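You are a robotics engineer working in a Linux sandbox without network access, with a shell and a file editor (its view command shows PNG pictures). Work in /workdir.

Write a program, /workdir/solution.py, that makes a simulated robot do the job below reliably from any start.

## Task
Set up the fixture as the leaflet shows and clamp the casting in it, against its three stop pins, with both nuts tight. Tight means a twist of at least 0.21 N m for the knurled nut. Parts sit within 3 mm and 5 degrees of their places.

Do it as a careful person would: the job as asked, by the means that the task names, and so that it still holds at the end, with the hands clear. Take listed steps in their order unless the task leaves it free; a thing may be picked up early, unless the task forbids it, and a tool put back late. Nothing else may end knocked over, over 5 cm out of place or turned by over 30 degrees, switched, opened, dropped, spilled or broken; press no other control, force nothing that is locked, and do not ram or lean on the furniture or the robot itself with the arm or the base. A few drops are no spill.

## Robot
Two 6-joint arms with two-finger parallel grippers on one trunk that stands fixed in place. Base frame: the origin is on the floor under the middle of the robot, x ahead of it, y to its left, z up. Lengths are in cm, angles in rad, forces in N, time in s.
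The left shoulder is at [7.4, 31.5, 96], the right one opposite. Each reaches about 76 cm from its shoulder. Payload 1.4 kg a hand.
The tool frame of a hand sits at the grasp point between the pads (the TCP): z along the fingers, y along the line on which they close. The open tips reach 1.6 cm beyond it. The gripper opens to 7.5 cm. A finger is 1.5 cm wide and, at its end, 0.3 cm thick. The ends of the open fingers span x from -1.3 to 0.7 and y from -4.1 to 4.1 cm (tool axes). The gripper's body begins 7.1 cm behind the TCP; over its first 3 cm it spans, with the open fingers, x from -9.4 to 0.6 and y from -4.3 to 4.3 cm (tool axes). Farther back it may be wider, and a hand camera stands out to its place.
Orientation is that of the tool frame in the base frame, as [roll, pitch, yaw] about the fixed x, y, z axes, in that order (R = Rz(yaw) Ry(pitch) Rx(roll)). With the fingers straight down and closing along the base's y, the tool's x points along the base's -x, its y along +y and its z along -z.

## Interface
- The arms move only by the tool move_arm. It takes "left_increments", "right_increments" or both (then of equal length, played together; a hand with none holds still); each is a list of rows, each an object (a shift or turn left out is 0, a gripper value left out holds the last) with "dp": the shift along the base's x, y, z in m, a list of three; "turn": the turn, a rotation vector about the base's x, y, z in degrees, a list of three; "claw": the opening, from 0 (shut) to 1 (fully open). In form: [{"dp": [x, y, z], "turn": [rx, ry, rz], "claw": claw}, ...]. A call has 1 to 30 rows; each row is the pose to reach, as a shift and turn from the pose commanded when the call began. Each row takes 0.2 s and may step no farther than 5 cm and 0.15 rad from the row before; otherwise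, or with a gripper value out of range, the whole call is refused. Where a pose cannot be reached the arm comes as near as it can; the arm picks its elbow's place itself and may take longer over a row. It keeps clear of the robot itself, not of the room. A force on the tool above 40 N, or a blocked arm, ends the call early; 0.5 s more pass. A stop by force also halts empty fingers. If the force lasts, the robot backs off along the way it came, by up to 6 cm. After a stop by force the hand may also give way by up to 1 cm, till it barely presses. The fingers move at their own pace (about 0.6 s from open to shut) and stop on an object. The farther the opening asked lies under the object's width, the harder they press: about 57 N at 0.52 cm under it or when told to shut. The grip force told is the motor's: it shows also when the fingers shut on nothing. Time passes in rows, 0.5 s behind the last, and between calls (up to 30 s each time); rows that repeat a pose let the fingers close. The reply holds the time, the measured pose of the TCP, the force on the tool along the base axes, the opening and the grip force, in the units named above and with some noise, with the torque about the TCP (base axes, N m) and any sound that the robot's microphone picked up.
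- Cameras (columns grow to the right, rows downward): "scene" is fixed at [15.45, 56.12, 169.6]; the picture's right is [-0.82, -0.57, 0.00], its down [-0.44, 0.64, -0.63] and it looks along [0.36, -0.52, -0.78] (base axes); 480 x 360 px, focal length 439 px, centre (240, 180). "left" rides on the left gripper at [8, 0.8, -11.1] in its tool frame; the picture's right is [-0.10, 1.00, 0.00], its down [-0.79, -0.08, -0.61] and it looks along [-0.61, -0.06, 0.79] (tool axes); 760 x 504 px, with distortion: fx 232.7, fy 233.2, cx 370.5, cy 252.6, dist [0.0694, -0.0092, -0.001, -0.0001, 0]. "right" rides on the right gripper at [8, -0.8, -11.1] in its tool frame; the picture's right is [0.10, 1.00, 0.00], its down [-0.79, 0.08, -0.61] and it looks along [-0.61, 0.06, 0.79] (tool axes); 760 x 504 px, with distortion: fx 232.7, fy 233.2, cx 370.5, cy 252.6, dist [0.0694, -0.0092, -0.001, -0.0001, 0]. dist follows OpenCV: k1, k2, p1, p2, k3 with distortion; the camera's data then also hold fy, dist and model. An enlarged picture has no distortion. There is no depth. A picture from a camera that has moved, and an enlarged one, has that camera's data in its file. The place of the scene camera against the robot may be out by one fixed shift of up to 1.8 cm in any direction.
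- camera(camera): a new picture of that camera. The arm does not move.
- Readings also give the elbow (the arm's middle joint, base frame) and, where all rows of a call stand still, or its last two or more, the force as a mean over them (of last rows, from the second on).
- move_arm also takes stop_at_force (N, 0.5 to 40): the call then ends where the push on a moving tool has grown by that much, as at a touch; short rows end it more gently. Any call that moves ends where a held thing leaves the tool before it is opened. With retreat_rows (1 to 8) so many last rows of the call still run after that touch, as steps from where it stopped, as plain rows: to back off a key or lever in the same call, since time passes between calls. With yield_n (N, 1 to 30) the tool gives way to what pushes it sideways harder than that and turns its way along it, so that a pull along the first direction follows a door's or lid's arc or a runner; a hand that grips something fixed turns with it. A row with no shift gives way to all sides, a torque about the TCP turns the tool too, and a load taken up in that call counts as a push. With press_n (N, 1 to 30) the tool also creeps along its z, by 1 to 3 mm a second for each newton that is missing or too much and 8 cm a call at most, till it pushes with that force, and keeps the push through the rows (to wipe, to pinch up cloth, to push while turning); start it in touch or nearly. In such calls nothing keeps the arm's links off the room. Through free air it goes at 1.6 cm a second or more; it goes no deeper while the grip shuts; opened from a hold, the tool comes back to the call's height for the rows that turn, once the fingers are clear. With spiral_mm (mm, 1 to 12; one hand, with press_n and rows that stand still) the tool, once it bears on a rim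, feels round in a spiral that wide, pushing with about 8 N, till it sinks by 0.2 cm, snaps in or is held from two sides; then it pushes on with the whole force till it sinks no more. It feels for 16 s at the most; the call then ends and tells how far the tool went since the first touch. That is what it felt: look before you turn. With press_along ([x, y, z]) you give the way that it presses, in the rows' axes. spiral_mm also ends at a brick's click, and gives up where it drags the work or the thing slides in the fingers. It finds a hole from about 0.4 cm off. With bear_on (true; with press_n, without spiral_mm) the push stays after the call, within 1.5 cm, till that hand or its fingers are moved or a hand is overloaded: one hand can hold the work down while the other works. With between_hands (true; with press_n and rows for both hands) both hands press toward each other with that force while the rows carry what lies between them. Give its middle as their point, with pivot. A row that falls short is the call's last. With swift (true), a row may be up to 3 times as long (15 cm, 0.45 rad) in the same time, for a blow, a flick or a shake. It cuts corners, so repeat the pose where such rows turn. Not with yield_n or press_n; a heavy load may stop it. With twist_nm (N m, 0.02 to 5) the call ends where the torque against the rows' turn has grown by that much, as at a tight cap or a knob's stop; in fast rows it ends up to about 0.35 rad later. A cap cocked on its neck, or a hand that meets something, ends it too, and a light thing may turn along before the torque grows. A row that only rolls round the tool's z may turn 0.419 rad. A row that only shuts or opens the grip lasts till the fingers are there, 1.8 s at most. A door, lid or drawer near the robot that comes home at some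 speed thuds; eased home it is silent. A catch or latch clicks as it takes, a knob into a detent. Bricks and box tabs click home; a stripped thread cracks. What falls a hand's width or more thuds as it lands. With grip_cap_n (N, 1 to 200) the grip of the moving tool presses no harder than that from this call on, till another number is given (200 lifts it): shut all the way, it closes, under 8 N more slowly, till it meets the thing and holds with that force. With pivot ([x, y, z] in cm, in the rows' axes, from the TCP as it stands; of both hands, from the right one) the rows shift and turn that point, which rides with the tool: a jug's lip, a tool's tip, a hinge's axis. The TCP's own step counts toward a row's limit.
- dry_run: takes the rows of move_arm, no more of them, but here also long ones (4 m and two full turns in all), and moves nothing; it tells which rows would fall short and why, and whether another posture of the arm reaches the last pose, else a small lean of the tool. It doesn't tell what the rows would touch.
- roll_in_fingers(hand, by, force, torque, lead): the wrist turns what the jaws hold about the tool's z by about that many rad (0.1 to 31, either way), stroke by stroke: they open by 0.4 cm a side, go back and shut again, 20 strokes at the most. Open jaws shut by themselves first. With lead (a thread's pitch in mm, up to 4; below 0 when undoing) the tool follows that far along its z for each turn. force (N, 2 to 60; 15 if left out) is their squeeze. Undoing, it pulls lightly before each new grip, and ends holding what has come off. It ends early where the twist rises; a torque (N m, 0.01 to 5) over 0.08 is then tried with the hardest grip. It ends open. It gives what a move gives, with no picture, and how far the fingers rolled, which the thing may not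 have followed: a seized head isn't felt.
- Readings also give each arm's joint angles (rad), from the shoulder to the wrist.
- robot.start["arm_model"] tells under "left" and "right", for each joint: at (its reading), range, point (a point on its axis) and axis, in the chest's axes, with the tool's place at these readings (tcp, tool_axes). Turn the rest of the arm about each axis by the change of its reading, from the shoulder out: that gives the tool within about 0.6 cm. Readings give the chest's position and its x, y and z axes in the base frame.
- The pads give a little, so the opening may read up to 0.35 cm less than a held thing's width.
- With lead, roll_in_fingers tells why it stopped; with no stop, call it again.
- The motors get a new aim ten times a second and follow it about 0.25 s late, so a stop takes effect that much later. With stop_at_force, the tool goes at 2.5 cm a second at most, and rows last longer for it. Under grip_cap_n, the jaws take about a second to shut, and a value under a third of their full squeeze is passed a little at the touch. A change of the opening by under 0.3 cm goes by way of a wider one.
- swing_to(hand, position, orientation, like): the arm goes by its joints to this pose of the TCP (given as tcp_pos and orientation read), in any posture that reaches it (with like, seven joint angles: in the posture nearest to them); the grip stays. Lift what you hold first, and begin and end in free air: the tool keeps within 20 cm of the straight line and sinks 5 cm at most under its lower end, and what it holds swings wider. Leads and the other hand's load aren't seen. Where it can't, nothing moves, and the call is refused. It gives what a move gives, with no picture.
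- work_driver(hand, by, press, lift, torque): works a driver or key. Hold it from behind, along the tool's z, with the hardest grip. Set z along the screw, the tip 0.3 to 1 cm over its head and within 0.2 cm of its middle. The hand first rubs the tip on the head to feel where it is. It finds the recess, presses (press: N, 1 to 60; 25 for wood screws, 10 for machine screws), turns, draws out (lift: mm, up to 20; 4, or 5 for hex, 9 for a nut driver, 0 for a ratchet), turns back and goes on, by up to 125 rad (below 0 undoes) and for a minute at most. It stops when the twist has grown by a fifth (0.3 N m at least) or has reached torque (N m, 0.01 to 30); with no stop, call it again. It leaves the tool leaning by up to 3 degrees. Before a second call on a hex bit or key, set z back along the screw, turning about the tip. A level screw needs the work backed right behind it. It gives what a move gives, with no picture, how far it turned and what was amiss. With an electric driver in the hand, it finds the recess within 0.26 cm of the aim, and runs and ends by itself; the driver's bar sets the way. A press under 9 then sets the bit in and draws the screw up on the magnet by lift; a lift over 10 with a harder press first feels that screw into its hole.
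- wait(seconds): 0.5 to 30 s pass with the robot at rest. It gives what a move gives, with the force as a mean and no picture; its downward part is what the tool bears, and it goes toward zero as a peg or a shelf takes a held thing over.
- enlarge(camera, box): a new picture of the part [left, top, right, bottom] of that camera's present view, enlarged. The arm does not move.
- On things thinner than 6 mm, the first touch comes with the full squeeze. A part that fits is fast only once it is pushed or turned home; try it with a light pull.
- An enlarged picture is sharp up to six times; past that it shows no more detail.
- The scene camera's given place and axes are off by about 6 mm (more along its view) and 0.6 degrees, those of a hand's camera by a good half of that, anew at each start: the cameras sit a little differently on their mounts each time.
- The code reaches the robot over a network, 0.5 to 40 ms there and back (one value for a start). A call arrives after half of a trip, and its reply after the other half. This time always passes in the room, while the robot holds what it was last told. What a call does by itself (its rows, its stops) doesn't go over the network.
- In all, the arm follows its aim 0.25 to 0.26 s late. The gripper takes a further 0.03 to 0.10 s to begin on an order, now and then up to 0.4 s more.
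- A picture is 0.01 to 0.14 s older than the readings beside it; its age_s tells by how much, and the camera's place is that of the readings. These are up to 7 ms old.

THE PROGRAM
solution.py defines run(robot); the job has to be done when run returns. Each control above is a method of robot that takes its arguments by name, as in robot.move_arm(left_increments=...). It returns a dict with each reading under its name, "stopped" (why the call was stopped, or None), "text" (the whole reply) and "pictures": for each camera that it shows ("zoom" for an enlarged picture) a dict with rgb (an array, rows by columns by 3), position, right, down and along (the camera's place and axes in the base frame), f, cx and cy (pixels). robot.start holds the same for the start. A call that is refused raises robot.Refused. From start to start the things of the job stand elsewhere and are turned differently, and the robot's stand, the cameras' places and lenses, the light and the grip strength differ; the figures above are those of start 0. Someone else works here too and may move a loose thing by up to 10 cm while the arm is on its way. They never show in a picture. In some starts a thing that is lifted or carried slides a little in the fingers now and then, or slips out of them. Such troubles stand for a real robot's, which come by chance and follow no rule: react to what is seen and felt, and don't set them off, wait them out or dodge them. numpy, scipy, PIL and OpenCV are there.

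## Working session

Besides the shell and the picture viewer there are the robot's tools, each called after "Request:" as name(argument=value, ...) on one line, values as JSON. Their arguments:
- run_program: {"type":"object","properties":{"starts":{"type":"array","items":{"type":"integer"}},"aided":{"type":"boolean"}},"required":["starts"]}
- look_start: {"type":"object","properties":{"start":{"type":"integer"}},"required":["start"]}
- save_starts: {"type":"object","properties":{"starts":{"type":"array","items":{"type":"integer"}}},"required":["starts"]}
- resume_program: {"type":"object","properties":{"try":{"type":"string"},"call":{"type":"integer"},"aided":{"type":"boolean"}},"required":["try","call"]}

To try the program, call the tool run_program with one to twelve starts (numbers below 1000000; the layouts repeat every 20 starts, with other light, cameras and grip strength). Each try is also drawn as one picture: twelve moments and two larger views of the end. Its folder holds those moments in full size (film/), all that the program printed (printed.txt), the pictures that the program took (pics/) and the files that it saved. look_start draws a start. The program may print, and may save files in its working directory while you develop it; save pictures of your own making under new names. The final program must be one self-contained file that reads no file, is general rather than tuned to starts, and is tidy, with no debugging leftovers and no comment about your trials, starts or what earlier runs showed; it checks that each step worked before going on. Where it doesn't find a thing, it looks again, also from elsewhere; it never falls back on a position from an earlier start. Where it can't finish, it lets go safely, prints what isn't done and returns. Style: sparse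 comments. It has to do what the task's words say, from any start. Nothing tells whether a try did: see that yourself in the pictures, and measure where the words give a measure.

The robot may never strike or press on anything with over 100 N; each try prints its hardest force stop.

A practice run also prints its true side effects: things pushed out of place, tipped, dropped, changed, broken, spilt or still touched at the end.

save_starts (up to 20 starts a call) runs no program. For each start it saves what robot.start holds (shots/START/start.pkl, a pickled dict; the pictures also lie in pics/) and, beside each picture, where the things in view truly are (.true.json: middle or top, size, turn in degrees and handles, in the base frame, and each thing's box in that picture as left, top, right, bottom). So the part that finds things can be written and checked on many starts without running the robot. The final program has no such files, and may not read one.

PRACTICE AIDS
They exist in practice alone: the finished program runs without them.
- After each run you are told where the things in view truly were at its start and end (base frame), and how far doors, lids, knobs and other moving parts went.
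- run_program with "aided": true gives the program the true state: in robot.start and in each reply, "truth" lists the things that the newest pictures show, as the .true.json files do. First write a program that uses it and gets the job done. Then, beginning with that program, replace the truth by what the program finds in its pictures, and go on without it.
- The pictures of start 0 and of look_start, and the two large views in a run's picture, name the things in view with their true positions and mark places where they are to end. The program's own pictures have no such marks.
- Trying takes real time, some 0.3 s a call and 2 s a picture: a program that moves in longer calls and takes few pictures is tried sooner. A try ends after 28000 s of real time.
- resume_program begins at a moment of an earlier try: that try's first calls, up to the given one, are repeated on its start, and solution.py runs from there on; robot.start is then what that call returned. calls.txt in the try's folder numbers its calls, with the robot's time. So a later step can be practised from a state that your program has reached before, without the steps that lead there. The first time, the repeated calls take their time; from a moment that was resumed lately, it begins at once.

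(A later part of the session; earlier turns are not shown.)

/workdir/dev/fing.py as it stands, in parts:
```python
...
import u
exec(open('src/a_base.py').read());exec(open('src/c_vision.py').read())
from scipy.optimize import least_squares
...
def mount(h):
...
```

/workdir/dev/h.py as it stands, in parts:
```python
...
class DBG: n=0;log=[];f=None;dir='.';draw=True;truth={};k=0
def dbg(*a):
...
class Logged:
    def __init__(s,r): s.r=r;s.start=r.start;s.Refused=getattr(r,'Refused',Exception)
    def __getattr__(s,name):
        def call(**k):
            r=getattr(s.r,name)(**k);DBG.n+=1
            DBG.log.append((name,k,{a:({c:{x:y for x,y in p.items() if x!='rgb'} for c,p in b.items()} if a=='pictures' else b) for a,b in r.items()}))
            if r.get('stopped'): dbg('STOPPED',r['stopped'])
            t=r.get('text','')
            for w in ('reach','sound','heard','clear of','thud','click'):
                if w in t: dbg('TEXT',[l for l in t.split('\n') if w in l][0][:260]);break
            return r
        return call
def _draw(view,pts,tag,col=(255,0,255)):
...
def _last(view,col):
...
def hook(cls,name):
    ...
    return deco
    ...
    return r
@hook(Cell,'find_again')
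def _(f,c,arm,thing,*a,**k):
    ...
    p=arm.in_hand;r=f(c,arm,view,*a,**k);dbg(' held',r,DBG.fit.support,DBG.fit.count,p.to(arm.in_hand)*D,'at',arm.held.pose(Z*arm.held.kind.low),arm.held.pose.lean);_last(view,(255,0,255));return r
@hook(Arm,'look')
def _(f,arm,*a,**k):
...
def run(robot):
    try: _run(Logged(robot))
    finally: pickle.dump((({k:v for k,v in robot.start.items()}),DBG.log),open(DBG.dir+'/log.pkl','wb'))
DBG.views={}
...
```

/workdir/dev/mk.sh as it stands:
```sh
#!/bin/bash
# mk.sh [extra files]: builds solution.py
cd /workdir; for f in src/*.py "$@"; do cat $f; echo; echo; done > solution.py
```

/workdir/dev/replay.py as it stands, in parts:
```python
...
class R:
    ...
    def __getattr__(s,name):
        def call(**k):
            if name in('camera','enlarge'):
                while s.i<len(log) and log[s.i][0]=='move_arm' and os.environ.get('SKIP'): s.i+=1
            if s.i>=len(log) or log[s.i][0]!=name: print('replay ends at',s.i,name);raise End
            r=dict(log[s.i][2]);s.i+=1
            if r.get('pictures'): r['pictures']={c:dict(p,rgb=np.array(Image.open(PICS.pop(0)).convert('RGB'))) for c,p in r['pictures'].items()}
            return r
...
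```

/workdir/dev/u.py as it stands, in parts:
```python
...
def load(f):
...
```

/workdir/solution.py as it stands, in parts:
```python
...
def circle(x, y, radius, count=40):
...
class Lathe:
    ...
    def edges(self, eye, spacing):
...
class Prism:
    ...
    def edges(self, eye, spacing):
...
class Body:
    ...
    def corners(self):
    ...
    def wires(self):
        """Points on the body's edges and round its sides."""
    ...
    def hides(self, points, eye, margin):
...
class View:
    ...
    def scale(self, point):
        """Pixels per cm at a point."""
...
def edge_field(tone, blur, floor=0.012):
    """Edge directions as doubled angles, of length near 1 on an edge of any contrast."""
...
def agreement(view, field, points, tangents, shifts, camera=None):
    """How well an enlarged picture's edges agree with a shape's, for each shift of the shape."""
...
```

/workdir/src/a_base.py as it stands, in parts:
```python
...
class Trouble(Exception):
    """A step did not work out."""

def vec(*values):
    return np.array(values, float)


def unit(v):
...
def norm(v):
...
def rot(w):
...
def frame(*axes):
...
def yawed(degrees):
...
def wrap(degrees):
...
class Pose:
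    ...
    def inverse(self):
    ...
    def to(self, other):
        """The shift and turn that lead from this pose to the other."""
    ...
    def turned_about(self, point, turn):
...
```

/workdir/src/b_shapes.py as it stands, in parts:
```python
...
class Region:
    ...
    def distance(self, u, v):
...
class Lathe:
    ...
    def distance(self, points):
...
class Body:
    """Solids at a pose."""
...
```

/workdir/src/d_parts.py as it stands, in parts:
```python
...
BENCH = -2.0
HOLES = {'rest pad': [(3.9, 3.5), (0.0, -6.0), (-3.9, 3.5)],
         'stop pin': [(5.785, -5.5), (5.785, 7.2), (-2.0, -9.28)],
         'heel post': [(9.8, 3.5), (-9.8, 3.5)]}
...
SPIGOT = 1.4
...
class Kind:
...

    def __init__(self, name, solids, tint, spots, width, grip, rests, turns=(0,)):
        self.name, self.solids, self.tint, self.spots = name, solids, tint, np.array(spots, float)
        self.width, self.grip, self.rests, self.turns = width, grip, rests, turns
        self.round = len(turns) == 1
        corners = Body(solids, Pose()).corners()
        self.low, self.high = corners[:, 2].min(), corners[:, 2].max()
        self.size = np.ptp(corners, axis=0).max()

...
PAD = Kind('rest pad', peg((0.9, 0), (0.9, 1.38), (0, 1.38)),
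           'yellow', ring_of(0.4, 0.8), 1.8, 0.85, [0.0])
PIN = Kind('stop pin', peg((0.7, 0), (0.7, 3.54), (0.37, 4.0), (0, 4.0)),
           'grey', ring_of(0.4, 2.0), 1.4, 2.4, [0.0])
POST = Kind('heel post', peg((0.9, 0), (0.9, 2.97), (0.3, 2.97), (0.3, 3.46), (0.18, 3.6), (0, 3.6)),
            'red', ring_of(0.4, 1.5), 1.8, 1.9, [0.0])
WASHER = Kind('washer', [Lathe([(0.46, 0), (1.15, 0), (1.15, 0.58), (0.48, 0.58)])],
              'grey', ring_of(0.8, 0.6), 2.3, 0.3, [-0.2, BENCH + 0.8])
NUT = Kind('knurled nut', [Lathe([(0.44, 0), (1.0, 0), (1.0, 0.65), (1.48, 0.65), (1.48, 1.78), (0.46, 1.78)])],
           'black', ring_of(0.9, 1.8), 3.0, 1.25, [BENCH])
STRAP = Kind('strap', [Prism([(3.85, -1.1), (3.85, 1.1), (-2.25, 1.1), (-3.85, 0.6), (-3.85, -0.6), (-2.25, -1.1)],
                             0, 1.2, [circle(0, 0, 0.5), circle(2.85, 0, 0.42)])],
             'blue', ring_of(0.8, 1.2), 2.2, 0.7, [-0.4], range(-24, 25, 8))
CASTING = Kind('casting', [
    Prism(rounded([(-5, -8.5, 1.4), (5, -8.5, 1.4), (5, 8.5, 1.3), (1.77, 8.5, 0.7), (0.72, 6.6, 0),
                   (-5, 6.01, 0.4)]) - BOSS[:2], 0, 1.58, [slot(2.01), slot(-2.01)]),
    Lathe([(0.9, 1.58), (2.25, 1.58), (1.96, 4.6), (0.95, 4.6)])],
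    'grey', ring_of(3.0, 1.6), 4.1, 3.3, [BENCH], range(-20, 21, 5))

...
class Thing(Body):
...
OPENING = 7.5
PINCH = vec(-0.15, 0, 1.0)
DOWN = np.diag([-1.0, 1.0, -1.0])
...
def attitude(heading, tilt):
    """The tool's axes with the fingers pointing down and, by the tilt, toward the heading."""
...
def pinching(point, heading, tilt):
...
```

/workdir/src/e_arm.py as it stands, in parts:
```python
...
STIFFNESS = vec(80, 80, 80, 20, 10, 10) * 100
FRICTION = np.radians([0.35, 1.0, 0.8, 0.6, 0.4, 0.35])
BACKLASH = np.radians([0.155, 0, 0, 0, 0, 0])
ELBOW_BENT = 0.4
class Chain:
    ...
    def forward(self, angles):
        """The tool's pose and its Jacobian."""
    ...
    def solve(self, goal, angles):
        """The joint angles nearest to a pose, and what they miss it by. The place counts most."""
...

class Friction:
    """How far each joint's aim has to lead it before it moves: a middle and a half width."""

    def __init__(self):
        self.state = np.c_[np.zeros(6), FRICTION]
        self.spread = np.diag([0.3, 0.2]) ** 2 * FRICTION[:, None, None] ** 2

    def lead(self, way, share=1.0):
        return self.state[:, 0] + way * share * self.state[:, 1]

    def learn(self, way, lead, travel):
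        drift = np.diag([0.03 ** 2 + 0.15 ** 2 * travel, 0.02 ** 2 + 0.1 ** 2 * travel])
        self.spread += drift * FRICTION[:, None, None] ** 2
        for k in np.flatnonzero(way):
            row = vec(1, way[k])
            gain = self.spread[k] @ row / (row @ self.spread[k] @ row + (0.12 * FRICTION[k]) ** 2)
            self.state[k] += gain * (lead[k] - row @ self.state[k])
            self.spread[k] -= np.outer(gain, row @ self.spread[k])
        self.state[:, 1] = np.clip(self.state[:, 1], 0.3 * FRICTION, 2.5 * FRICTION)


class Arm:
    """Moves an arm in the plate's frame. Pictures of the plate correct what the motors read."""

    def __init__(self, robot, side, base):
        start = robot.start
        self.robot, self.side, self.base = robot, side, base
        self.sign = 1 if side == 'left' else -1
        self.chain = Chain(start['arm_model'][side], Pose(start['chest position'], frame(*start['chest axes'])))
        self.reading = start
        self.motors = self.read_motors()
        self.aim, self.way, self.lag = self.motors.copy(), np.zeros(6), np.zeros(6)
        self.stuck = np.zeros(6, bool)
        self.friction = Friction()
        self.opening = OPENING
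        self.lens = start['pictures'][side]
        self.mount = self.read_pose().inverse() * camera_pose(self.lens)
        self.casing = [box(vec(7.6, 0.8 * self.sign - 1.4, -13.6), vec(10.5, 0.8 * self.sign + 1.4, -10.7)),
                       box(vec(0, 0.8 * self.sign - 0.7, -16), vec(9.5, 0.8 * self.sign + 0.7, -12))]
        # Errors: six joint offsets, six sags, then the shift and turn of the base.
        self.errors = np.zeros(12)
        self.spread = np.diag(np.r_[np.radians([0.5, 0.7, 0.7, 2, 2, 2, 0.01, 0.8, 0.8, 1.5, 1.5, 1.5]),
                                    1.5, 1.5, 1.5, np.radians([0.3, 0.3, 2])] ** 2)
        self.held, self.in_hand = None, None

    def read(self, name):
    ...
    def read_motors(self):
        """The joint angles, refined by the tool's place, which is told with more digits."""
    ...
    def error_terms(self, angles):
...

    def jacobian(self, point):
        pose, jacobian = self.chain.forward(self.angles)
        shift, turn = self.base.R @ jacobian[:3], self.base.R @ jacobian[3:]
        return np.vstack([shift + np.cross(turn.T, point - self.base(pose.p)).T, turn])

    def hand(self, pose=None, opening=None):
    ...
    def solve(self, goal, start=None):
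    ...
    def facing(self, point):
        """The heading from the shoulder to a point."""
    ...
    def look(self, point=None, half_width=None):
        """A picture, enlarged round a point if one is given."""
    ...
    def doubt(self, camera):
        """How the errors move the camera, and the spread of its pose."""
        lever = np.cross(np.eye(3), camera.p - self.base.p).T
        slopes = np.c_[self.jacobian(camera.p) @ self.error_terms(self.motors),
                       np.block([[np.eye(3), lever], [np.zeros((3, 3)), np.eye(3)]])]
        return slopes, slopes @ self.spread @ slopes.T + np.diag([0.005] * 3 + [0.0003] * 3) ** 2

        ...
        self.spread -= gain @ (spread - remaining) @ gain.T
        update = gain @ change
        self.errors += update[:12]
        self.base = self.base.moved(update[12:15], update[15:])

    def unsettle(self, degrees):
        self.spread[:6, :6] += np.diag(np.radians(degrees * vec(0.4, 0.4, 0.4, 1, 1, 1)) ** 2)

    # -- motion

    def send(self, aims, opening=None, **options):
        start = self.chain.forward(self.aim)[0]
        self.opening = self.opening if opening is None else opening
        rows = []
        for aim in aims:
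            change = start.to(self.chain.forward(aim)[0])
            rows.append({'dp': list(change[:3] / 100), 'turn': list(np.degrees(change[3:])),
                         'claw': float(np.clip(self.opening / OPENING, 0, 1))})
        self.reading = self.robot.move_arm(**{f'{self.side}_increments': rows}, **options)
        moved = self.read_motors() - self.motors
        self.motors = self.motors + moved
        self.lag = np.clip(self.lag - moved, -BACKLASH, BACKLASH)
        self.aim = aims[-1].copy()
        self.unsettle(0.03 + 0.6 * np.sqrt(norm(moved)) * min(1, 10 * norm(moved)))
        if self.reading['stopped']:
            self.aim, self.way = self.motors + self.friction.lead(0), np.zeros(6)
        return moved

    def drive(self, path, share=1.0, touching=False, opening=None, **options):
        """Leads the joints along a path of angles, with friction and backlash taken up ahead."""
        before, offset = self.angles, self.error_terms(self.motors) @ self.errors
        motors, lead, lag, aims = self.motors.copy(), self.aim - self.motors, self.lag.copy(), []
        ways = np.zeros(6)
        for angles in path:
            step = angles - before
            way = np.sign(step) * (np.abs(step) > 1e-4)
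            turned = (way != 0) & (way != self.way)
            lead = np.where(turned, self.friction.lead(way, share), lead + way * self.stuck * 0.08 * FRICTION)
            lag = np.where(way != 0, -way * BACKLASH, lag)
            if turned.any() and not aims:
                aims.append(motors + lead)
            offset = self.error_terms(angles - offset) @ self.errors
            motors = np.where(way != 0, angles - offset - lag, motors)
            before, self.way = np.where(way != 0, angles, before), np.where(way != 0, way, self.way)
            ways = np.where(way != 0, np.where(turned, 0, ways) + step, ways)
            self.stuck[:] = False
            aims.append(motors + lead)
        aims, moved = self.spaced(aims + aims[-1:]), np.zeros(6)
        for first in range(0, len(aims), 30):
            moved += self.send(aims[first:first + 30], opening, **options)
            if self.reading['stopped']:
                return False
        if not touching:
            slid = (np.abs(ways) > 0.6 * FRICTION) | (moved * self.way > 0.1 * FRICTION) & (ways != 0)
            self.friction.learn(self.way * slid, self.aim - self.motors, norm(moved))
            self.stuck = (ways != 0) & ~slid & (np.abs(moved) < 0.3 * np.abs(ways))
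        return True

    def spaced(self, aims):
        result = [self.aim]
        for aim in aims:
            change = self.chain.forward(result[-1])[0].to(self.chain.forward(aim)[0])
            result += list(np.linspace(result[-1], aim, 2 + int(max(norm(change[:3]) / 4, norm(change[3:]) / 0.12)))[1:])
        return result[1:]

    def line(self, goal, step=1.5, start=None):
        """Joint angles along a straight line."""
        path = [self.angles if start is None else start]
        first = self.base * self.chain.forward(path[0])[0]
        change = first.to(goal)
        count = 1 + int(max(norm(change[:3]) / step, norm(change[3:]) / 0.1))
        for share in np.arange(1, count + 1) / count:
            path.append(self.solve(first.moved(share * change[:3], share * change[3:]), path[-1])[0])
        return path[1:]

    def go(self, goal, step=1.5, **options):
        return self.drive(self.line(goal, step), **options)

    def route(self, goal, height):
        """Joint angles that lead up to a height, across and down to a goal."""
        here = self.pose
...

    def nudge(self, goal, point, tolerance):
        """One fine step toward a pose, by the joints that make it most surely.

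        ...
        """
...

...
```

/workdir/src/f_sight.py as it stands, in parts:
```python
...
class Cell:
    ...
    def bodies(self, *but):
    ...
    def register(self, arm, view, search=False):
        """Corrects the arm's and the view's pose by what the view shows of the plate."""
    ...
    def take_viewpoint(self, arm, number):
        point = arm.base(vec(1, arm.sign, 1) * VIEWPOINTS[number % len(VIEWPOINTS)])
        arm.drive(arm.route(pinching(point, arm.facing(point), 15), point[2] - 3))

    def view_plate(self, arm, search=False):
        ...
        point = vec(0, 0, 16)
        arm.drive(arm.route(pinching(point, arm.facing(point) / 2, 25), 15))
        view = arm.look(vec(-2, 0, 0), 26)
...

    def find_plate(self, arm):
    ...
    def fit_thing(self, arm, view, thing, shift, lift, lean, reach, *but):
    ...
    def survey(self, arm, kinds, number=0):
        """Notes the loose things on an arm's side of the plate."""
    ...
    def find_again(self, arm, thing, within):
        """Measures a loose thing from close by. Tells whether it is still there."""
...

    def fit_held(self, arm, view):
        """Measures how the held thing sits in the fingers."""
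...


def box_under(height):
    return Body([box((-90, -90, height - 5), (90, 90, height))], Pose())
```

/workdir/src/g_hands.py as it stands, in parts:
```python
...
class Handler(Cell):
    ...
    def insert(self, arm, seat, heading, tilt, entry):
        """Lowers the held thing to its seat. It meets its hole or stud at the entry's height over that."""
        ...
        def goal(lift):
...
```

```bash
cd /workdir; python - <<'E'
p='src/e_arm.py';s=open(p).read()
s=s.replace("""FRICTION = np.radians([0.35, 1.0, 0.8, 0.6, 0.4, 0.35])
""","""FRICTION = np.radians([0.28, 0.8, 0.45, 0.42, 0.38, 0.32])
SCATTER = np.radians([0.08, 0.16, 0.35, 0.26, 0.11, 0.07])
""")
a=s.index("class Friction:");b=s.index("class Arm:")
s=s[:a]+'''class Friction:
    """How far each joint's aim has to lead it before it moves: a middle and a half width."""

    def __init__(self):
        self.state = np.c_[np.zeros(6), FRICTION]
        self.spread = np.diag([0.3, 0.3]) ** 2 * FRICTION[:, None, None] ** 2

    def lead(self, way):
        return self.state[:, 0] + way * self.state[:, 1]

    def learn(self, way, lead, travel):
        drift = np.diag([0.03 ** 2 + 0.15 ** 2 * travel, 0.02 ** 2 + 0.08 ** 2 * travel])
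        self.spread += drift * FRICTION[:, None, None] ** 2
        for k in np.flatnonzero(way):
            row = vec(1, way[k])
            gain = self.spread[k] @ row / (row @ self.spread[k] @ row + (1.2 * SCATTER[k]) ** 2)
            self.state[k] += gain * np.clip(lead[k] - row @ self.state[k], -3 * SCATTER[k], 3 * SCATTER[k])
            self.spread[k] -= np.outer(gain, row @ self.spread[k])
        self.state[:, 1] = np.clip(self.state[:, 1], 0.5 * FRICTION, 2.5 * FRICTION)


'''+s[b:]
s=s.replace("""        self.aim, self.way, self.lag = self.motors.copy(), np.zeros(6), np.zeros(6)
        self.stuck = np.zeros(6, bool)
""","""        self.aim, self.lag = self.motors.copy(), np.zeros(6)
""")
s=s.replace("""        self.held, self.in_hand = None, None
""","""        self.held, self.in_hand, self.load = None, None, 0.0
""")
s=s.replace('''    def jacobian(self, point):
        pose, jacobian = self.chain.forward(self.angles)
        shift, turn = self.base.R @ jacobian[:3], self.base.R @ jacobian[3:]
        return np.vstack([shift + np.cross(turn.T, point - self.base(pose.p)).T, turn])
''','''    def jacobian(self, point, angles=None):
        """How the joints shift and turn a point of the tool's frame."""
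        pose, jacobian = self.chain.forward(self.angles if angles is None else angles)
        shift, turn = self.base.R @ jacobian[:3], self.base.R @ jacobian[3:]
        return np.vstack([shift + np.cross(turn.T, self.base.R @ pose.R @ point).T, turn])
''')
s=s.replace("self.jacobian(camera.p) @","self.jacobian(self.mount.p) @")
a=s.index("    # -- motion");b=s.index("    def spaced(")
s=s[:a]+'''    # -- motion

    def take_reading(self, reading):
        self.reading = reading
        moved = self.read_motors() - self.motors
        self.motors = self.motors + moved
        self.lag = np.clip(self.lag - moved, -BACKLASH, BACKLASH)
        self.unsettle(0.03 + 0.6 * np.sqrt(norm(moved)) * min(1, 10 * norm(moved)))

    def anchor(self):
        """Commands the present pose outright, so that later increments start from a known pose."""
        aim = self.motors + self.friction.lead(0) + self.bearing_lead(self.angles, None)
        pose = self.chain.forward(aim)[0]
        try:
            self.take_reading(self.robot.swing_to(hand=self.side, position=list(pose.p), like=list(np.insert(aim, 2, 0)),
                                                  orientation=list(Rotation.from_matrix(pose.R).as_euler('xyz'))))
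            self.aim = aim
        except self.robot.Refused:
            pass

    def send(self, aims, opening=None, **options):
        self.opening = self.opening if opening is None else opening
        aims = self.spaced(aims)
        for first in range(0, len(aims), 30):
            start, rows = self.chain.forward(self.aim)[0], []
            for self.aim in aims[first:first + 30]:
                change = start.to(self.chain.forward(self.aim)[0])
                rows.append({'dp': list(change[:3] / 100), 'turn': list(np.degrees(change[3:])),
                             'claw': float(np.clip(self.opening / OPENING, 0, 1))})
            self.take_reading(self.robot.move_arm(**{f'{self.side}_increments': rows}, **options))
            if self.reading['stopped']:
                self.aim = self.motors + self.friction.lead(0)
                self.anchor()
                return False
        return True

    def bearing_lead(self, angles, push):
        """The lead that carries the load and makes a push: a point of the tool's frame and its wrench."""
        torque = np.zeros(6)
        if self.load:
            torque += self.jacobian(self.in_hand(self.held.kind.balance), angles)[2] * self.load
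        if push:
            torque += self.jacobian(push[0], angles).T @ np.pad(push[1], (0, 6 - len(push[1])))
        return torque / STIFFNESS

    def drive(self, path, touching=False, push=None, opening=None, **options):
        """Leads the joints along a path of angles, with friction and backlash taken up ahead."""
        before, start, lag, way, aims = self.angles, self.motors, self.lag, np.zeros(6), []
        offset = self.error_terms(self.motors) @ self.errors
        for angles in path:
            way = np.clip(way + (angles - before) / (0.6 * SCATTER), -1, 1)
            lag = np.where(np.abs(way) == 1, -way * BACKLASH, lag)
            offset = self.error_terms(angles - offset) @ self.errors
            before, bearing_lead = angles, self.bearing_lead(angles, push)
            aims.append(angles - offset - lag + self.friction.lead(way) + bearing_lead)
        if not self.send(aims + aims[-1:], opening, **options):
            return False
        if not touching and not push:
            slid = (np.abs(way) == 1) & ((np.abs(self.motors - start) > 0.5 * SCATTER) | (np.abs(path[-1] - self.angles) > SCATTER))
            self.friction.learn(way * slid, self.aim - self.motors - bearing_lead, norm(self.motors - start))
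        return True

    def relax(self, opening=None):
        """Takes all push off the tool where it stands."""
        self.drive([self.angles], touching=True, opening=opening)

    def wiggle(self, push, degrees):
        """Rocks the wrist round in a small circle while pushing."""
        middle = self.motors + self.friction.lead(vec(0, 1, 0, 0, 0, 0)) + self.bearing_lead(self.angles, push)
        size = self.friction.state[:, 1] + np.radians(degrees) * vec(0, 0, 0, 1, 1.6, 0)
        self.send([middle + size * vec(0, 0, 0, np.cos(angle), np.sin(angle), 0)
                   for angle in np.arange(7) * np.pi / 3] + [middle])

'''+s[b:]
a=s.index("    def nudge(");
s=s[:a]+'''    def miss(self, goal, point):
        here = self.pose
        return np.r_[goal(point) - here(point), here.to(goal)[3:]]

    def nudge(self, goal, point, tolerance):
        """One fine step toward a pose, by the joints that make it most surely.

        The tolerance holds for the shift of a point of the tool's frame and for the turn.
        """
        miss, jacobian = self.miss(goal, point) / tolerance, self.jacobian(point) / tolerance[:, None]
        leverage = np.linalg.norm(jacobian, axis=0)
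        options = []
        for free in itertools.product((0, 1), repeat=6):
            used = jacobian * free
            step = np.linalg.solve(used.T @ used + np.diag((0.1 * leverage) ** 2), used.T @ miss)
            doubt = np.hypot(0.6 * SCATTER + 0.3 * BACKLASH, 0.1 * step) * free
            options.append((norm(used @ step - miss) ** 2 + norm(leverage * doubt) ** 2, free, step))
        _, free, step = min(options)
        return any(free) and self.drive([self.angles + step])

    def settle(self, goal, point, tolerance, tries=6):
        for _ in range(tries):
            miss = self.miss(goal, point) / tolerance
            if norm(miss[:2]) < 1.2 and np.abs(miss[2:]).max() < 1.5 or not self.nudge(goal, point, tolerance):
                break

    def grip(self, opening, **options):
        self.send([self.aim] * 3, opening, **options)
        return float(self.read('gripper_width'))
'''
open(p,'w').write(s)

p='src/d_parts.py';s=open(p).read()
s=s.replace("PINCH = vec(-0.15, 0, 1.0)","PINCH = vec(0.2, 0, 1.6)")
s=s.replace("1.8, 0.85, [0.0])","1.8, 0.45, [0.0])").replace("1.4, 2.4, [0.0])","1.4, 1.9, [0.0])").replace("1.8, 1.9, [0.0])","1.8, 1.3, [0.0])")
s=s.replace("2.3, 0.3, [-0.2","2.3, 0.05, [-0.2").replace("3.0, 1.25, [BENCH])","3.0, 0.65, [BENCH])").replace("2.2, 0.7, [-0.4]","2.2, 0.35, [-0.4]")
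s=s.replace("4.1, 3.3, [BENCH], range(-20, 21, 5))","4.3, 2.4, [BENCH], range(-20, 21, 5), 5.0, (0, 4.0, 1.0))")
s=s.replace("""rests, turns=(0,)):""","""rests, turns=(0,), weight=0.0, balance=(0, 0, 0)):""")
s=s.replace("""        self.round = len(turns) == 1
""","""        self.weight, self.balance = weight, vec(*balance)
        self.round = len(turns) == 1
""")
open(p,'w').write(s)
E
cat > /tmp/a.py <<'E'
exec(open('/workdir/dev/lib.py').read())
for k in (CASTING,):
    g=np.mgrid[-6:6:.15,-5:14:.15,0.05:5:.1].reshape(3,-1).T
    m=Body(k.solids,Pose()).distance(g)<0
    print(m.sum()*.15*.15*.1,g[m].mean(0))
E
python /tmp/a.py
```

```text
255.54824999999997 [0.162 3.388 1.086]
```

```bash
cd /workdir; python - <<'E'
p='src/d_parts.py';s=open(p).read()
s=s.replace("5.0, (0, 4.0, 1.0))","6.0, (0.15, 3.4, 1.1))")
open(p,'w').write(s)
p='src/a_base.py';s=open(p).read()
s=s.replace('''def vec(*values):''','''class Lost(Trouble):
    """The held thing has left the fingers."""


def vec(*values):''')
open(p,'w').write(s)
p='src/e_arm.py';s=open(p).read()
s=s.replace("""            if self.reading['stopped']:
                self.aim = self.motors + self.friction.lead(0)
                self.anchor()
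                return False
        return True
""","""            if self.reading['stopped']:
                self.aim, self.adrift = self.motors + self.friction.lead(0), True
            if self.held and self.read('gripper_width') < self.held.kind.width - 0.9:
                raise Lost(f'the {self.held.kind.name} has slipped out of the fingers')
            if self.reading['stopped']:
                return False
        return True
""")
s=s.replace("            self.aim = aim\n","            self.aim, self.adrift = aim, False\n")
s=s.replace("""        self.aim, self.lag = self.motors.copy(), np.zeros(6)
""","""        self.aim, self.lag, self.adrift = self.motors.copy(), np.zeros(6), True
""")
s=s.replace('''    def miss(self, goal, point):''','''    def travel(self, goal, height, opening=None):
        for _ in range(3):
            arrived = self.drive(self.route(goal, height), opening=opening)
            if self.adrift:
                self.anchor()
            if arrived:
                return
        raise Trouble(f'the {self.side} arm is blocked')

    def miss(self, goal, point):''')
open(p,'w').write(s)
p='src/f_sight.py';s=open(p).read()
s=s.replace("arm.drive(arm.route(pinching(point, arm.facing(point), 15), point[2] - 3))","arm.travel(pinching(point, arm.facing(point), 15), point[2] - 3)")
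s=s.replace("arm.drive(arm.route(pinching(point, arm.facing(point) / 2, 25), 15))","arm.travel(pinching(point, arm.facing(point) / 2, 25), 15)")
a=s.index("    def fit_held(");b=s.index("def box_under")
s=s[:a]+'''    def fit_held(self, arm, view, search=False):
        """Measures how the held thing sits in the fingers. A search also finds it after a slide."""
        thing, tool = arm.held, arm.pose
        thing.pose = tool * arm.in_hand
        screens, pinch = self.screens(arm, thing), tool(PINCH)
        sag = 0.06 if thing.kind.weight else 0.015

        def fitted(pose, loose):
            return fit_body(view, Body(thing.solids, pose), pinch, tool.R,
                            [0.1 * loose, 0.07, 0.1 * loose, sag, 0.03 * loose, sag], screens, 0.1 + 0.08 * loose)

        best = fitted(thing.pose, 1)
        if search and best.support < 0.85 or best.support < 0.45:
            field = edge_field(view.tone, max(0.05 * view.scale(pinch), 0.7))
            shifts = np.mgrid[-1.2:1.21:0.08, 0:1, -1.2:1.21:0.08].reshape(3, -1).T @ tool.R.T
            guesses = []
            for turn in np.radians(range(-24, 25, 6)):
                pose = thing.pose.turned_about(pinch, tool.R[:, 1] * turn)
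                points, tangents = Body(thing.solids, pose).edges(view.pose.p, thing.kind.size / 25, screens[:1])
                scores = agreement(view, field, pose(points), tangents @ pose.R.T, shifts)
                guesses.append((scores.max(), pose.moved(shifts[scores.argmax()])))
            for _, pose in sorted(guesses, key=lambda guess: -guess[0])[:2]:
                fit = fitted(pose, 3)
                fit.support -= 0.08
                best = max(best, fit, key=lambda fit: fit.support)
        if best.support > 0.45:
            thing.pose, arm.in_hand = best.pose, tool.inverse() * best.pose
        return best.support > 0.45


'''+s[b:]
open(p,'w').write(s)
E
cat > src/g_hands.py <<'E'
# ---------------------------------------------------------------- picking and placing

CARRY = 13.0
FINE = np.r_[0.055, 0.055, 0.12, np.radians([1.0, 1.0, 1.2])]
ROUGH = np.r_[0.1, 0.1, 0.07, np.radians([1.2, 1.2, 1.5])]
SEARCH = [(0, 0), (0, 0), (0, 0), (0.17, 0), (-0.17, 0), (0, 0.17), (0, -0.17), (0, 0), (0.3, 0), (-0.3, 0)]


class Stance:
    """How the hand stands at a thing: the fingers' heading and tilt, and how wide they open."""

    def __init__(self, heading, tilt, opening, merit):
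        self.heading, self.tilt, self.opening, self.merit = heading, tilt, opening, merit


class Handler(Cell):
    def obstacles(self, point, *but):
        return np.vstack([body.wires() for body in self.bodies(*but) if norm(body.pose.p - point) < 24] + [point - 50 * Z])

    def stance(self, arm, thing, pose, headings, tilt, obstacles):
        """The stance at a thing's pose that leaves the most reach, room and sight."""
        kind, options = thing.kind, []
        point = pose(Z * kind.grip)
        angles = arm.solve(pinching(point, arm.facing(point), 40))[0]
        for heading in headings:
            tool = pinching(point, heading, tilt)
            low, miss = arm.solve(tool, angles)
            if miss < 0.05:
                high, miss = arm.solve(tool.moved(4 * Z), low)
                low[2] = min(low[2], high[2])
            merit = -5 * miss - 0.003 * abs(wrap(heading - arm.facing(point))) - 2 * max(0, 0.7 - low[2])
            if miss > 0.2:
                options.append(Stance(heading, tilt, kind.width + 1.2, merit - 1))
                continue
            eye = (tool.moved(1.5 * Z) * arm.mount).p
            near = pose(np.c_[circle(0, 0, 0.6, 6), np.zeros(6)])
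            merit -= 0.5 * max([body.hides(near, eye, 0).mean() for body in self.bodies(thing)
                                if body.distance(pose.p) > 0.6], default=0)
            room = {spare: min(arm.hand(tool, min(kind.width + spare, OPENING)).distance(obstacles).min(), 0.8)
                    for spare in (0, 1.2, 2.0)}
            spare = 2.0 if room[2.0] > 0.6 else 1.2
            options.append(Stance(heading, tilt, min(kind.width + spare, OPENING), merit + min(room[0], room[spare])))
        return max(options, key=lambda stance: stance.merit)

    def plan(self, arm, thing, seat, flip=0):
        """The stances at a thing and at its seat. They share their tilt."""
        ends, plans = [], []
        for pose in (thing.pose, seat):
            headings = arm.facing(pose.p) + np.arange(-45, 46, 15) if thing.kind.round else [wrap(pose.yaw + flip)]
            ends.append((pose, headings, self.obstacles(pose.p, thing)))
        for tilt in range(8, 45, 3):
            plans.append([self.stance(arm, thing, pose, headings, tilt, obstacles) for pose, headings, obstacles in ends])
            if min(stance.merit for stance in plans[-1]) > 0.68:
                break
        return max(plans, key=lambda plan: min(stance.merit for stance in plan) - 0.003 * plan[0].tilt)

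    def pick(self, arm, thing, stance):
        kind, yaw = thing.kind, thing.pose.yaw

        def grasp(lift):
            turn = 0 if kind.round else wrap(thing.pose.yaw - yaw)
            return pinching(thing.pose(Z * kind.grip) + lift * Z, stance.heading + turn, stance.tilt)

        arm.travel(grasp(kind.high - kind.grip + 2.5), CARRY, stance.opening)
        if not self.find_again(arm, thing, 1.8):
            return False
        over = grasp(kind.high - kind.grip + 0.7)
        arm.drive(arm.line(over) + arm.line(grasp(0.6), 0.8, arm.solve(over)[0]))
        if not self.find_again(arm, thing, 0.4):
            return False
        arm.settle(grasp(0), PINCH, ROUGH)
        in_hand = arm.pose.inverse() * thing.pose
        if abs(arm.grip(0) - kind.width + 0.15) > 0.5:
            arm.grip(stance.opening)
            return False
        self.loose.remove(thing)
        arm.held, arm.in_hand, arm.load = thing, in_hand.moved(-Y * in_hand(Z * kind.grip)[1]), kind.weight
        arm.go(arm.pose.moved(2.5 * Z), 0.7, touching=True)
        return True

    def carrying(self, arm, seat, stance):
        """The tool's pose that has the held thing at a seat."""
        if not arm.held.kind.round:
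            return seat * arm.in_hand.inverse()
        axes = attitude(stance.heading, stance.tilt)
        axes = rot(np.cross(axes @ arm.in_hand.R[:, 2], Z)) @ axes
        return Pose(seat.p - axes @ arm.in_hand.p, axes)

    def watch(self, arm, margin=3.5, search=False):
        """Measures the plate and the held thing in one picture."""
        thing = arm.held
        thing.pose = arm.pose * arm.in_hand
        view = arm.look(thing.corners().mean(0) - 0.5 * Z, thing.kind.size * 0.6 + margin)
        seen = self.register(arm, view)
        return self.fit_held(arm, view, search) and seen

    def bring(self, arm, seat, stance, lift):
        arm.travel(self.carrying(arm, seat.moved(lift * Z), stance), CARRY)
        self.watch(arm, 9, search=True)

    def line_up(self, arm, pose, stance):
        """Brings the held thing to a pose, by eye."""
        for _ in range(4):
            seen = self.watch(arm)
            goal, tip = self.carrying(arm, pose, stance), arm.in_hand(Z * arm.held.kind.low)
            near = norm(arm.miss(goal, tip)[:3]) < 0.3
            arm.settle(goal, tip, FINE)
            if seen and near:
                return

    def lift_of(self, arm, seat):
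        return (arm.pose * arm.in_hand).p[2] - seat.p[2]

    def lower(self, arm, seat, stance, lift, force):
        push = arm.in_hand(Z * arm.held.kind.low), -force * Z
        arm.go(self.carrying(arm, seat.moved(lift * Z), stance), 0.6, push=push)
        return push

    def enter(self, arm, seat, stance, entry):
        """Gets the held thing into its hole or onto its stud, which it meets at the entry's height over the seat."""
        bias = np.zeros(3)
        for offset in SEARCH:
            aim = seat.moved(bias + yawed(stance.heading) @ vec(*offset, 0))
            self.line_up(arm, aim.moved((entry + 0.25) * Z), stance)
            push = self.lower(arm, aim, stance, entry - 0.25, 2.0)
            if self.lift_of(arm, aim) > entry - 0.45:
                arm.wiggle(push, 0.7)
            if self.lift_of(arm, aim) < entry - 0.45:
                return
            # It stands on the rim, so its height is known, and with that its distance from the camera.
            arm.relax()
            if self.watch(arm):
                if self.lift_of(arm, aim) < entry - 0.45:
                    return
                ray = unit((arm.pose * arm.in_hand)(Z * arm.held.kind.low) - (arm.pose * arm.mount).p)
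                bias = ray / ray[2] * np.clip(self.lift_of(arm, seat) - entry + 0.08, -0.25, 0.25)
            arm.go(self.carrying(arm, seat.moved(bias + (entry + 0.35) * Z), stance))
        raise Trouble(f'the {arm.held.kind.name} does not go into its place')

    def let_go(self, arm, stance):
        thing, arm.load = arm.held, 0.0
        arm.relax()
        thing.pose, arm.held = arm.pose * arm.in_hand, None
        arm.grip(stance.opening)
        arm.go(arm.pose.moved(max(thing.kind.high - thing.kind.grip + 1, 2.5) * Z), 0.8)
        return thing

    def inspect(self, arm, thing, seat):
        """Measures a thing that was put at a seat. Tells whether it is there or just above."""
        view = arm.look(Body(thing.solids, seat).corners().mean(0), thing.kind.size * 0.6 + 5)
        thing.pose = seat
        self.placed.append(thing)
        self.register(arm, view)
        self.placed.remove(thing)
        fits = [self.fit_thing(arm, view, Thing(thing.kind, seat.moved(lift * Z)), 0.1, 0.25, 0.02, 0.25)
                for lift in (0, 0.5, 1.0)]
        best = max(fits, key=lambda fit: fit.support - 0.1 * abs(fit.pose.p[2] - seat.p[2]))
        thing.pose = best.pose
        return best.support > 0.5
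E
cat > dev/x1.py <<'E'
def run(robot):
    c=Handler(robot);arm=c.left
    if not resume(c):
        for a in (c.right,c.left): c.take_viewpoint(a,0)
        c.find_plate(arm);c.survey(arm,[PAD,PIN,POST,WASHER,NUT])
    for kind in (PAD,PIN,POST):
        for x,y in HOLES[kind.name]:
            seat=Pose((x,y,0))
            if any(norm(t.pose.p-seat.p)<1 for t in c.placed): continue
            checkpoint(c)
            thing=min((t for t in c.loose if t.kind is kind),key=lambda t:(round(t.pose.p[0]/4),t.pose.p[1]))
            s0,s1=c.plan(arm,thing,seat)
            if not c.pick(arm,thing,s0): dbg('pick failed');return
            c.bring(arm,seat,s1,SPIGOT+1.5)
            arm.go(c.carrying(arm,seat.moved((SPIGOT+.4)*Z),s1),.6)
            c.enter(arm,seat,s1,SPIGOT)
            c.lower(arm,seat,s1,0.1,2.0);dbg('LIFT',c.lift_of(arm,seat))
            c.let_go(arm,s1)
            c.inspect(arm,thing,seat);thing.pose=seat;c.placed.append(thing)
    checkpoint(c)
E
python - <<'E'
p='/workdir/dev/h.py';s=open(p).read()
a=s.index("@hook(Cell,'find_again')");b=s.index("@hook(Arm,'look')")
s=s[:a]+'''_fb=fit_body
def fit_body(view,body,*a,**k):
    f=_fb(view,body,*a,**k);DBG.fits.append((f,DBG.model,f.support));return f
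DBG.fits=[]
def _chosen(view,pose,col=(255,0,255)):
    s=' '.join('%.2f%s'%(x[2],'*' if x[0].pose is pose else '') for x in DBG.fits)
    for f,m,_ in DBG.fits:
        if f.pose is pose: DBG.fit,DBG.model=f,m;_last(view,col)
    return s
@hook(Cell,'find_again')
def _(f,c,arm,thing,*a,**k):
    DBG.fits=[];p=thing.pose;r=f(c,arm,thing,*a,**k);dbg(' again',thing.kind.name,r,_chosen(DBG.view,thing.pose),p.to(thing.pose)*D);return r
@hook(Cell,'fit_held')
def _(f,c,arm,view,*a,**k):
    DBG.fits=[];p=arm.in_hand;r=f(c,arm,view,*a,**k);dbg(' held',r,_chosen(view,arm.held.pose),p.to(arm.in_hand)*D,'at',arm.held.pose(Z*arm.held.kind.low),arm.held.pose.lean,arm.held.pose.yaw);return r
@hook(Handler,'inspect')
def _(f,c,arm,thing,seat,*a,**k):
    DBG.fits=[];r=f(c,arm,thing,seat,*a,**k);dbg('INSPECT',thing.kind.name,r,_chosen(DBG.view,thing.pose),seat.to(thing.pose)*D);return r
@hook(Handler,'plan')
def _(f,c,arm,thing,seat,*a,**k):
    t=time.time();r=f(c,arm,thing,seat,*a,**k);dbg('PLAN',thing.kind.name,thing.pose.p,seat.p,*['h%.0f t%.0f o%.1f m%.2f'%(s.heading,s.tilt,s.opening,s.merit) for s in r],time.time()-t);return r
@hook(Handler,'lift_of')
def _(f,c,arm,seat):
    r=f(c,arm,seat);dbg('  lift',r,((arm.pose*arm.in_hand)(Z*arm.held.kind.low)-seat.p)[:2]);return r
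KINDS={k.name:k for k in (PAD,PIN,POST,WASHER,NUT,STRAP,CASTING)}
def _pack(v):
    if isinstance(v,Thing): return ('T',v.kind.name,v.pose.p,v.pose.R)
    if isinstance(v,Pose): return ('P',v.p,v.R)
    if isinstance(v,list): return [_pack(x) for x in v]
    return v
def _unpack(v):
    if isinstance(v,tuple) and v[0]=='T': return Thing(KINDS[v[1]],Pose(*v[2:]))
    if isinstance(v,tuple) and v[0]=='P': return Pose(*v[1:])
    if isinstance(v,list): return [_unpack(x) for x in v]
    return v
def checkpoint(c):
    st={'n':DBG.n,'start':DBG.start,'cell':{k:_pack(v) for k,v in vars(c).items() if k not in('robot','left','right','studs')}}
    for a in (c.left,c.right):
        st[a.side]={k:_pack(v) for k,v in vars(a).items() if k not in('robot','chain','friction','casing','lens')};st[a.side+'f']=vars(a.friction)
        st[a.side]['reading']={k:v for k,v in a.reading.items() if k!='pictures'}
    pickle.dump(st,open(DBG.dir+'/ck_%03d.pkl'%DBG.n,'wb'));dbg('CHECKPOINT')
RESUME=None
def resume(c):
    if not RESUME: return False
    st=pickle.load(open(RESUME,'rb'));DBG.n=st['n']
    for k,v in st['cell'].items(): setattr(c,k,_unpack(v))
    for a in (c.left,c.right):
        for k,v in st[a.side].items(): setattr(a,k,_unpack(v))
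        vars(a.friction).update(st[a.side+'f'])
    return True
'''+s[b:]
s=s.replace("""    def __init__(s,r): s.r=r;s.start=r.start;""","""    def __init__(s,r): s.r=r;s.start=DBG.start=pickle.load(open(RESUME,'rb'))['start'] if RESUME else dict(r.start);""")
s=s.replace("for k,v in robot.start.items()}),DBG.log)","for k,v in DBG.start.items()}),DBG.log)")
open(p,'w').write(s)
E
cat >> dev/h.py <<'E'
@hook(Arm,'travel')
def _(f,arm,goal,*a,**k):
    r=f(arm,goal,*a,**k);dbg('  travel',arm.side[0],arm.pose.to(goal)*D,'elb',arm.motors[2],'fr',np.degrees(arm.friction.state[:,0]),np.degrees(arm.friction.state[:,1]));return r
E
cat > dev/fake.py <<'E'
# smoke test: runs solution.py on a recorded start with a crude kinematic robot; pictures come from a recorded run in order
E
dev/mk.sh dev/x1.py dev/h.py; python - <<'E'
import re
s=open('/workdir/dev/replay.py').read()
s=s.replace("            if name in('camera','enlarge'):","            if name=='swing_to' and (s.i>=len(log) or log[s.i][0]!=name): raise s.Refused\n            if name=='move_arm' and os.environ.get('SKIP') and s.i<len(log) and log[s.i][0]!=name: return s.last\n            if name in('camera','enlarge'):")
s=s.replace("            return r\n","            if name=='move_arm': s.last=r\n            return r\n")
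open('/workdir/dev/replay.py','w').write(s)
E
SKIP=1 timeout 100 python dev/replay.py runs/010_start0; cut -c1-190 /tmp/rp/dbg.txt | head -50
```

```text
001   travel r [ 0.38  0.29  0.77  0.50  0.04  0.31] elb 1.59 fr [ 0.06  0.21 -0.11  0.12 -0.12 -0.00] [ 0.23  0.63  0.36  0.32  0.28  0.32]
002   travel l [-0.10  0.24  0.74  0.50 -0.08  0.25] elb 1.56 fr [-0.05 -0.13 -0.12  0.12  0.12 -0.01] [ 0.24  0.69  0.55  0.32  0.28  0.32]
003   travel l [ 0.12 -0.18  0.75 -0.17 -0.06 -0.06] elb 1.57 fr [ 0.02 -0.03 -0.21  0.24  0.07 -0.01] [ 0.19  0.60  0.62  0.42  0.24  0.32]
004  cal l True 0.91 122 [ 0.11  0.48 -0.37 -0.27  0.06  0.09]
006   travel l [ 0.22  0.06  0.41  0.29  0.17 -0.10] elb 0.85 fr [-0.03  0.14 -0.32  0.36  0.07 -0.08] [ 0.15  0.71  0.70  0.51  0.24  0.27]
007  reg l True 0.9 470 [-0.65  2.59 -0.23 -0.44 -0.30  3.15]
008   travel l [ 0.42 -0.15  0.66 -0.44 -0.16 -0.16] elb 1.58 fr [-0.05  0.33 -0.47  0.47 -0.03 -0.12] [ 0.16  0.59  0.59  0.58  0.32  0.31]
009  reg l True 0.77 655 [-1.07 -0.47  0.48 -1.25 -0.79  0.16]
010  scan 4.18 rest pad [  1.32  31.79   0.00] -0 s0.95 m1.79; rest pad [  1.30  22.78   0.00] -0 s1.00 m1.79; rest pad [ 6.79 27.29 -0.01] 0 s0.98 m1.74; knurled nut [-7.15 31.25 -1.98] -0 
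010 CHECKPOINT
010 PLAN rest pad [  1.30  22.78   0.00] [ 3.90  3.50  0.00] h-9 t32 o3.8 m0.80 h-13 t32 o3.8 m0.75 3.37
011   travel l [  0.00  -8.74   0.76  -0.72  -9.31 -10.47] elb 1.55 fr [ 0.02  0.15 -0.33  0.33 -0.05 -0.10] [ 0.21  0.48  0.68  0.68  0.30  0.32]
012  again rest pad False  [ 0.00  0.00  0.00  0.00  0.00  0.00]
012 pick failed
```

```bash
cd /workdir; python - <<'E'
p='src/e_arm.py';s=open(p).read()
s=s.replace("""            arrived = self.drive(self.route(goal, height), opening=opening)
            if self.adrift:
                self.anchor()
            if arrived:
                return
""","""            if self.adrift:
                if self.pose.p[2] < height:
                    self.go(self.pose.moved((height - self.pose.p[2]) * Z), touching=True)
                self.anchor()
            if self.drive(self.route(goal, height), opening=opening):
                return
""")
open(p,'w').write(s)
E
dev/mk.sh dev/x1.py dev/h.py
```

```text
(no output)
```

Request:
run_program(starts=[0,21])

```text
start 0: the program ran to its end; ended at 320 s after 211 calls; force stops 0; side effects: none; picture: runs/014_start0/film.png
truly, at the start (base frame, cm): rest pad middle [53.3, 31.7, 76.0], turned -90.0 degrees; rest pad middle [53.3, 22.7, 76.0], turned -90.0 degrees; rest pad middle [58.7, 27.2, 76.0], turned -90.0 degrees; stop pin middle [58.7, 31.7, 77.3], turned -90.0 degrees; stop pin middle [58.8, 18.3, 77.3], turned -90.0 degrees; stop pin middle [53.3, 18.3, 77.3], turned -90.0 degrees; heel post middle [53.3, 27.2, 77.1], turned -90.0 degrees; heel post middle [58.7, 22.8, 77.1], turned -90.0 degrees; master casting middle [46.4, -25.6, 76.3], turned -85.0 degrees; strap clamp middle [56.1, -38.3, 76.2], turned -96.0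 degrees; thick washer middle [53.4, 39.5, 76.1], turned -90.0 degrees; strap clamp middle [55.5, -43.6, 76.2], turned -93.0 degrees; thick washer middle [58.6, 39.5, 76.1], turned -90.0 degrees; knurled nut middle [44.8, 31.2, 74.9], turned -106.0 degrees; knurled nut middle [40.6, 16.6, 74.9], turned -86.0 degrees
truly, at the end (base frame, cm): rest pad middle [52.0, -6.0, 76.0], turned -130.0 degrees; rest pad middle [55.9, 3.5, 76.0], turned -94.0 degrees; rest pad middle [48.1, 3.5, 76.0], turned -103.0 degrees; stop pin middle [50.0, -9.3, 77.3], turned -134.0 degrees; stop pin middle [57.8, 7.2, 77.3], turned -87.0 degrees; stop pin middle [57.8, -5.5, 77.3], turned -95.0 degrees; heel post middle [61.8, 3.5, 77.1], turned -96.0 degrees; heel post middle [42.2, 3.5, 77.1], turned -88.0 degrees; master casting middle [46.4, -25.6, 76.3], turned -85.0 degrees; strap clamp middle [56.1, -38.3, 76.2], turned -96.0 degrees; thick washer middle [53.4, 39.5, 76.1], turned -90.0 degrees; strap clamp middle [55.5, -43.6, 76.2], turned -93.0 degrees; thick washer middle [58.6, 39.5, 76.1], turned -90.0 degrees; knurled nut middle [44.8, 31.2, 74.9], turned -106.0 degrees; knurled nut middle [40.6, 16.6, 74.9], turned -86.0 degrees; leaflet middle [81.2, -5.2, 87.3], turned -84.0 degrees

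start 21: the program ran to its end; ended at 95 s after 56 calls; force stops 0; side effects: none; picture: runs/014_start21/film.png
truly, at the start (base frame, cm): rest pad middle [53.3, 31.7, 76.0], turned -90.0 degrees; rest pad middle [53.3, 22.7, 76.0], turned -90.0 degrees; rest pad middle [58.7, 27.2, 76.0], turned -90.0 degrees; stop pin middle [58.7, 31.7, 77.3], turned -90.0 degrees; stop pin middle [58.8, 18.3, 77.3], turned -90.0 degrees; stop pin middle [53.3, 18.3, 77.3], turned -90.0 degrees; heel post middle [53.3, 27.2, 77.1], turned -90.0 degrees; heel post middle [58.7, 22.8, 77.1], turned -90.0 degrees; master casting middle [51.5, -24.6, 76.3], turned -96.0 degrees; strap clamp middle [55.9, -38.0, 76.2], turned -96.0 degrees; thick washer middle [53.4, 39.5, 76.1], turned -90.0 degrees; strap clamp middle [56.4, -43.2, 76.2], turned -83.0 degrees; thick washer middle [58.6, 39.5, 76.1], turned -90.0 degrees; knurled nut middle [38.4, 16.5, 74.9], turned -114.0 degrees; knurled nut middle [45.2, 22.1, 74.9], turned -111.0 degrees
truly, at the end (base frame, cm): rest pad middle [52.0, -6.0, 76.0], turned -129.0 degrees; rest pad middle [55.9, 3.5, 76.0], turned -94.0 degrees; rest pad middle [58.7, 27.2, 76.0], turned -90.0 degrees; stop pin middle [58.7, 31.7, 77.3], turned -90.0 degrees; stop pin middle [58.8, 18.3, 77.3], turned -90.0 degrees; stop pin middle [53.3, 18.3, 77.3], turned -90.0 degrees; heel post middle [53.3, 27.2, 77.1], turned -90.0 degrees; heel post middle [58.7, 22.8, 77.1], turned -90.0 degrees; master casting middle [51.5, -24.6, 76.3], turned -96.0 degrees; strap clamp middle [55.9, -38.0, 76.2], turned -96.0 degrees; thick washer middle [53.4, 39.5, 76.1], turned -90.0 degrees; strap clamp middle [56.4, -43.2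, 76.2], turned -83.0 degrees; thick washer middle [58.6, 39.5, 76.1], turned -90.0 degrees; knurled nut middle [38.4, 16.5, 74.9], turned -114.0 degrees; knurled nut middle [45.2, 22.1, 74.9], turned -111.0 degrees; leaflet middle [85.2, -9.9, 87.3], turned -79.0 degrees
```

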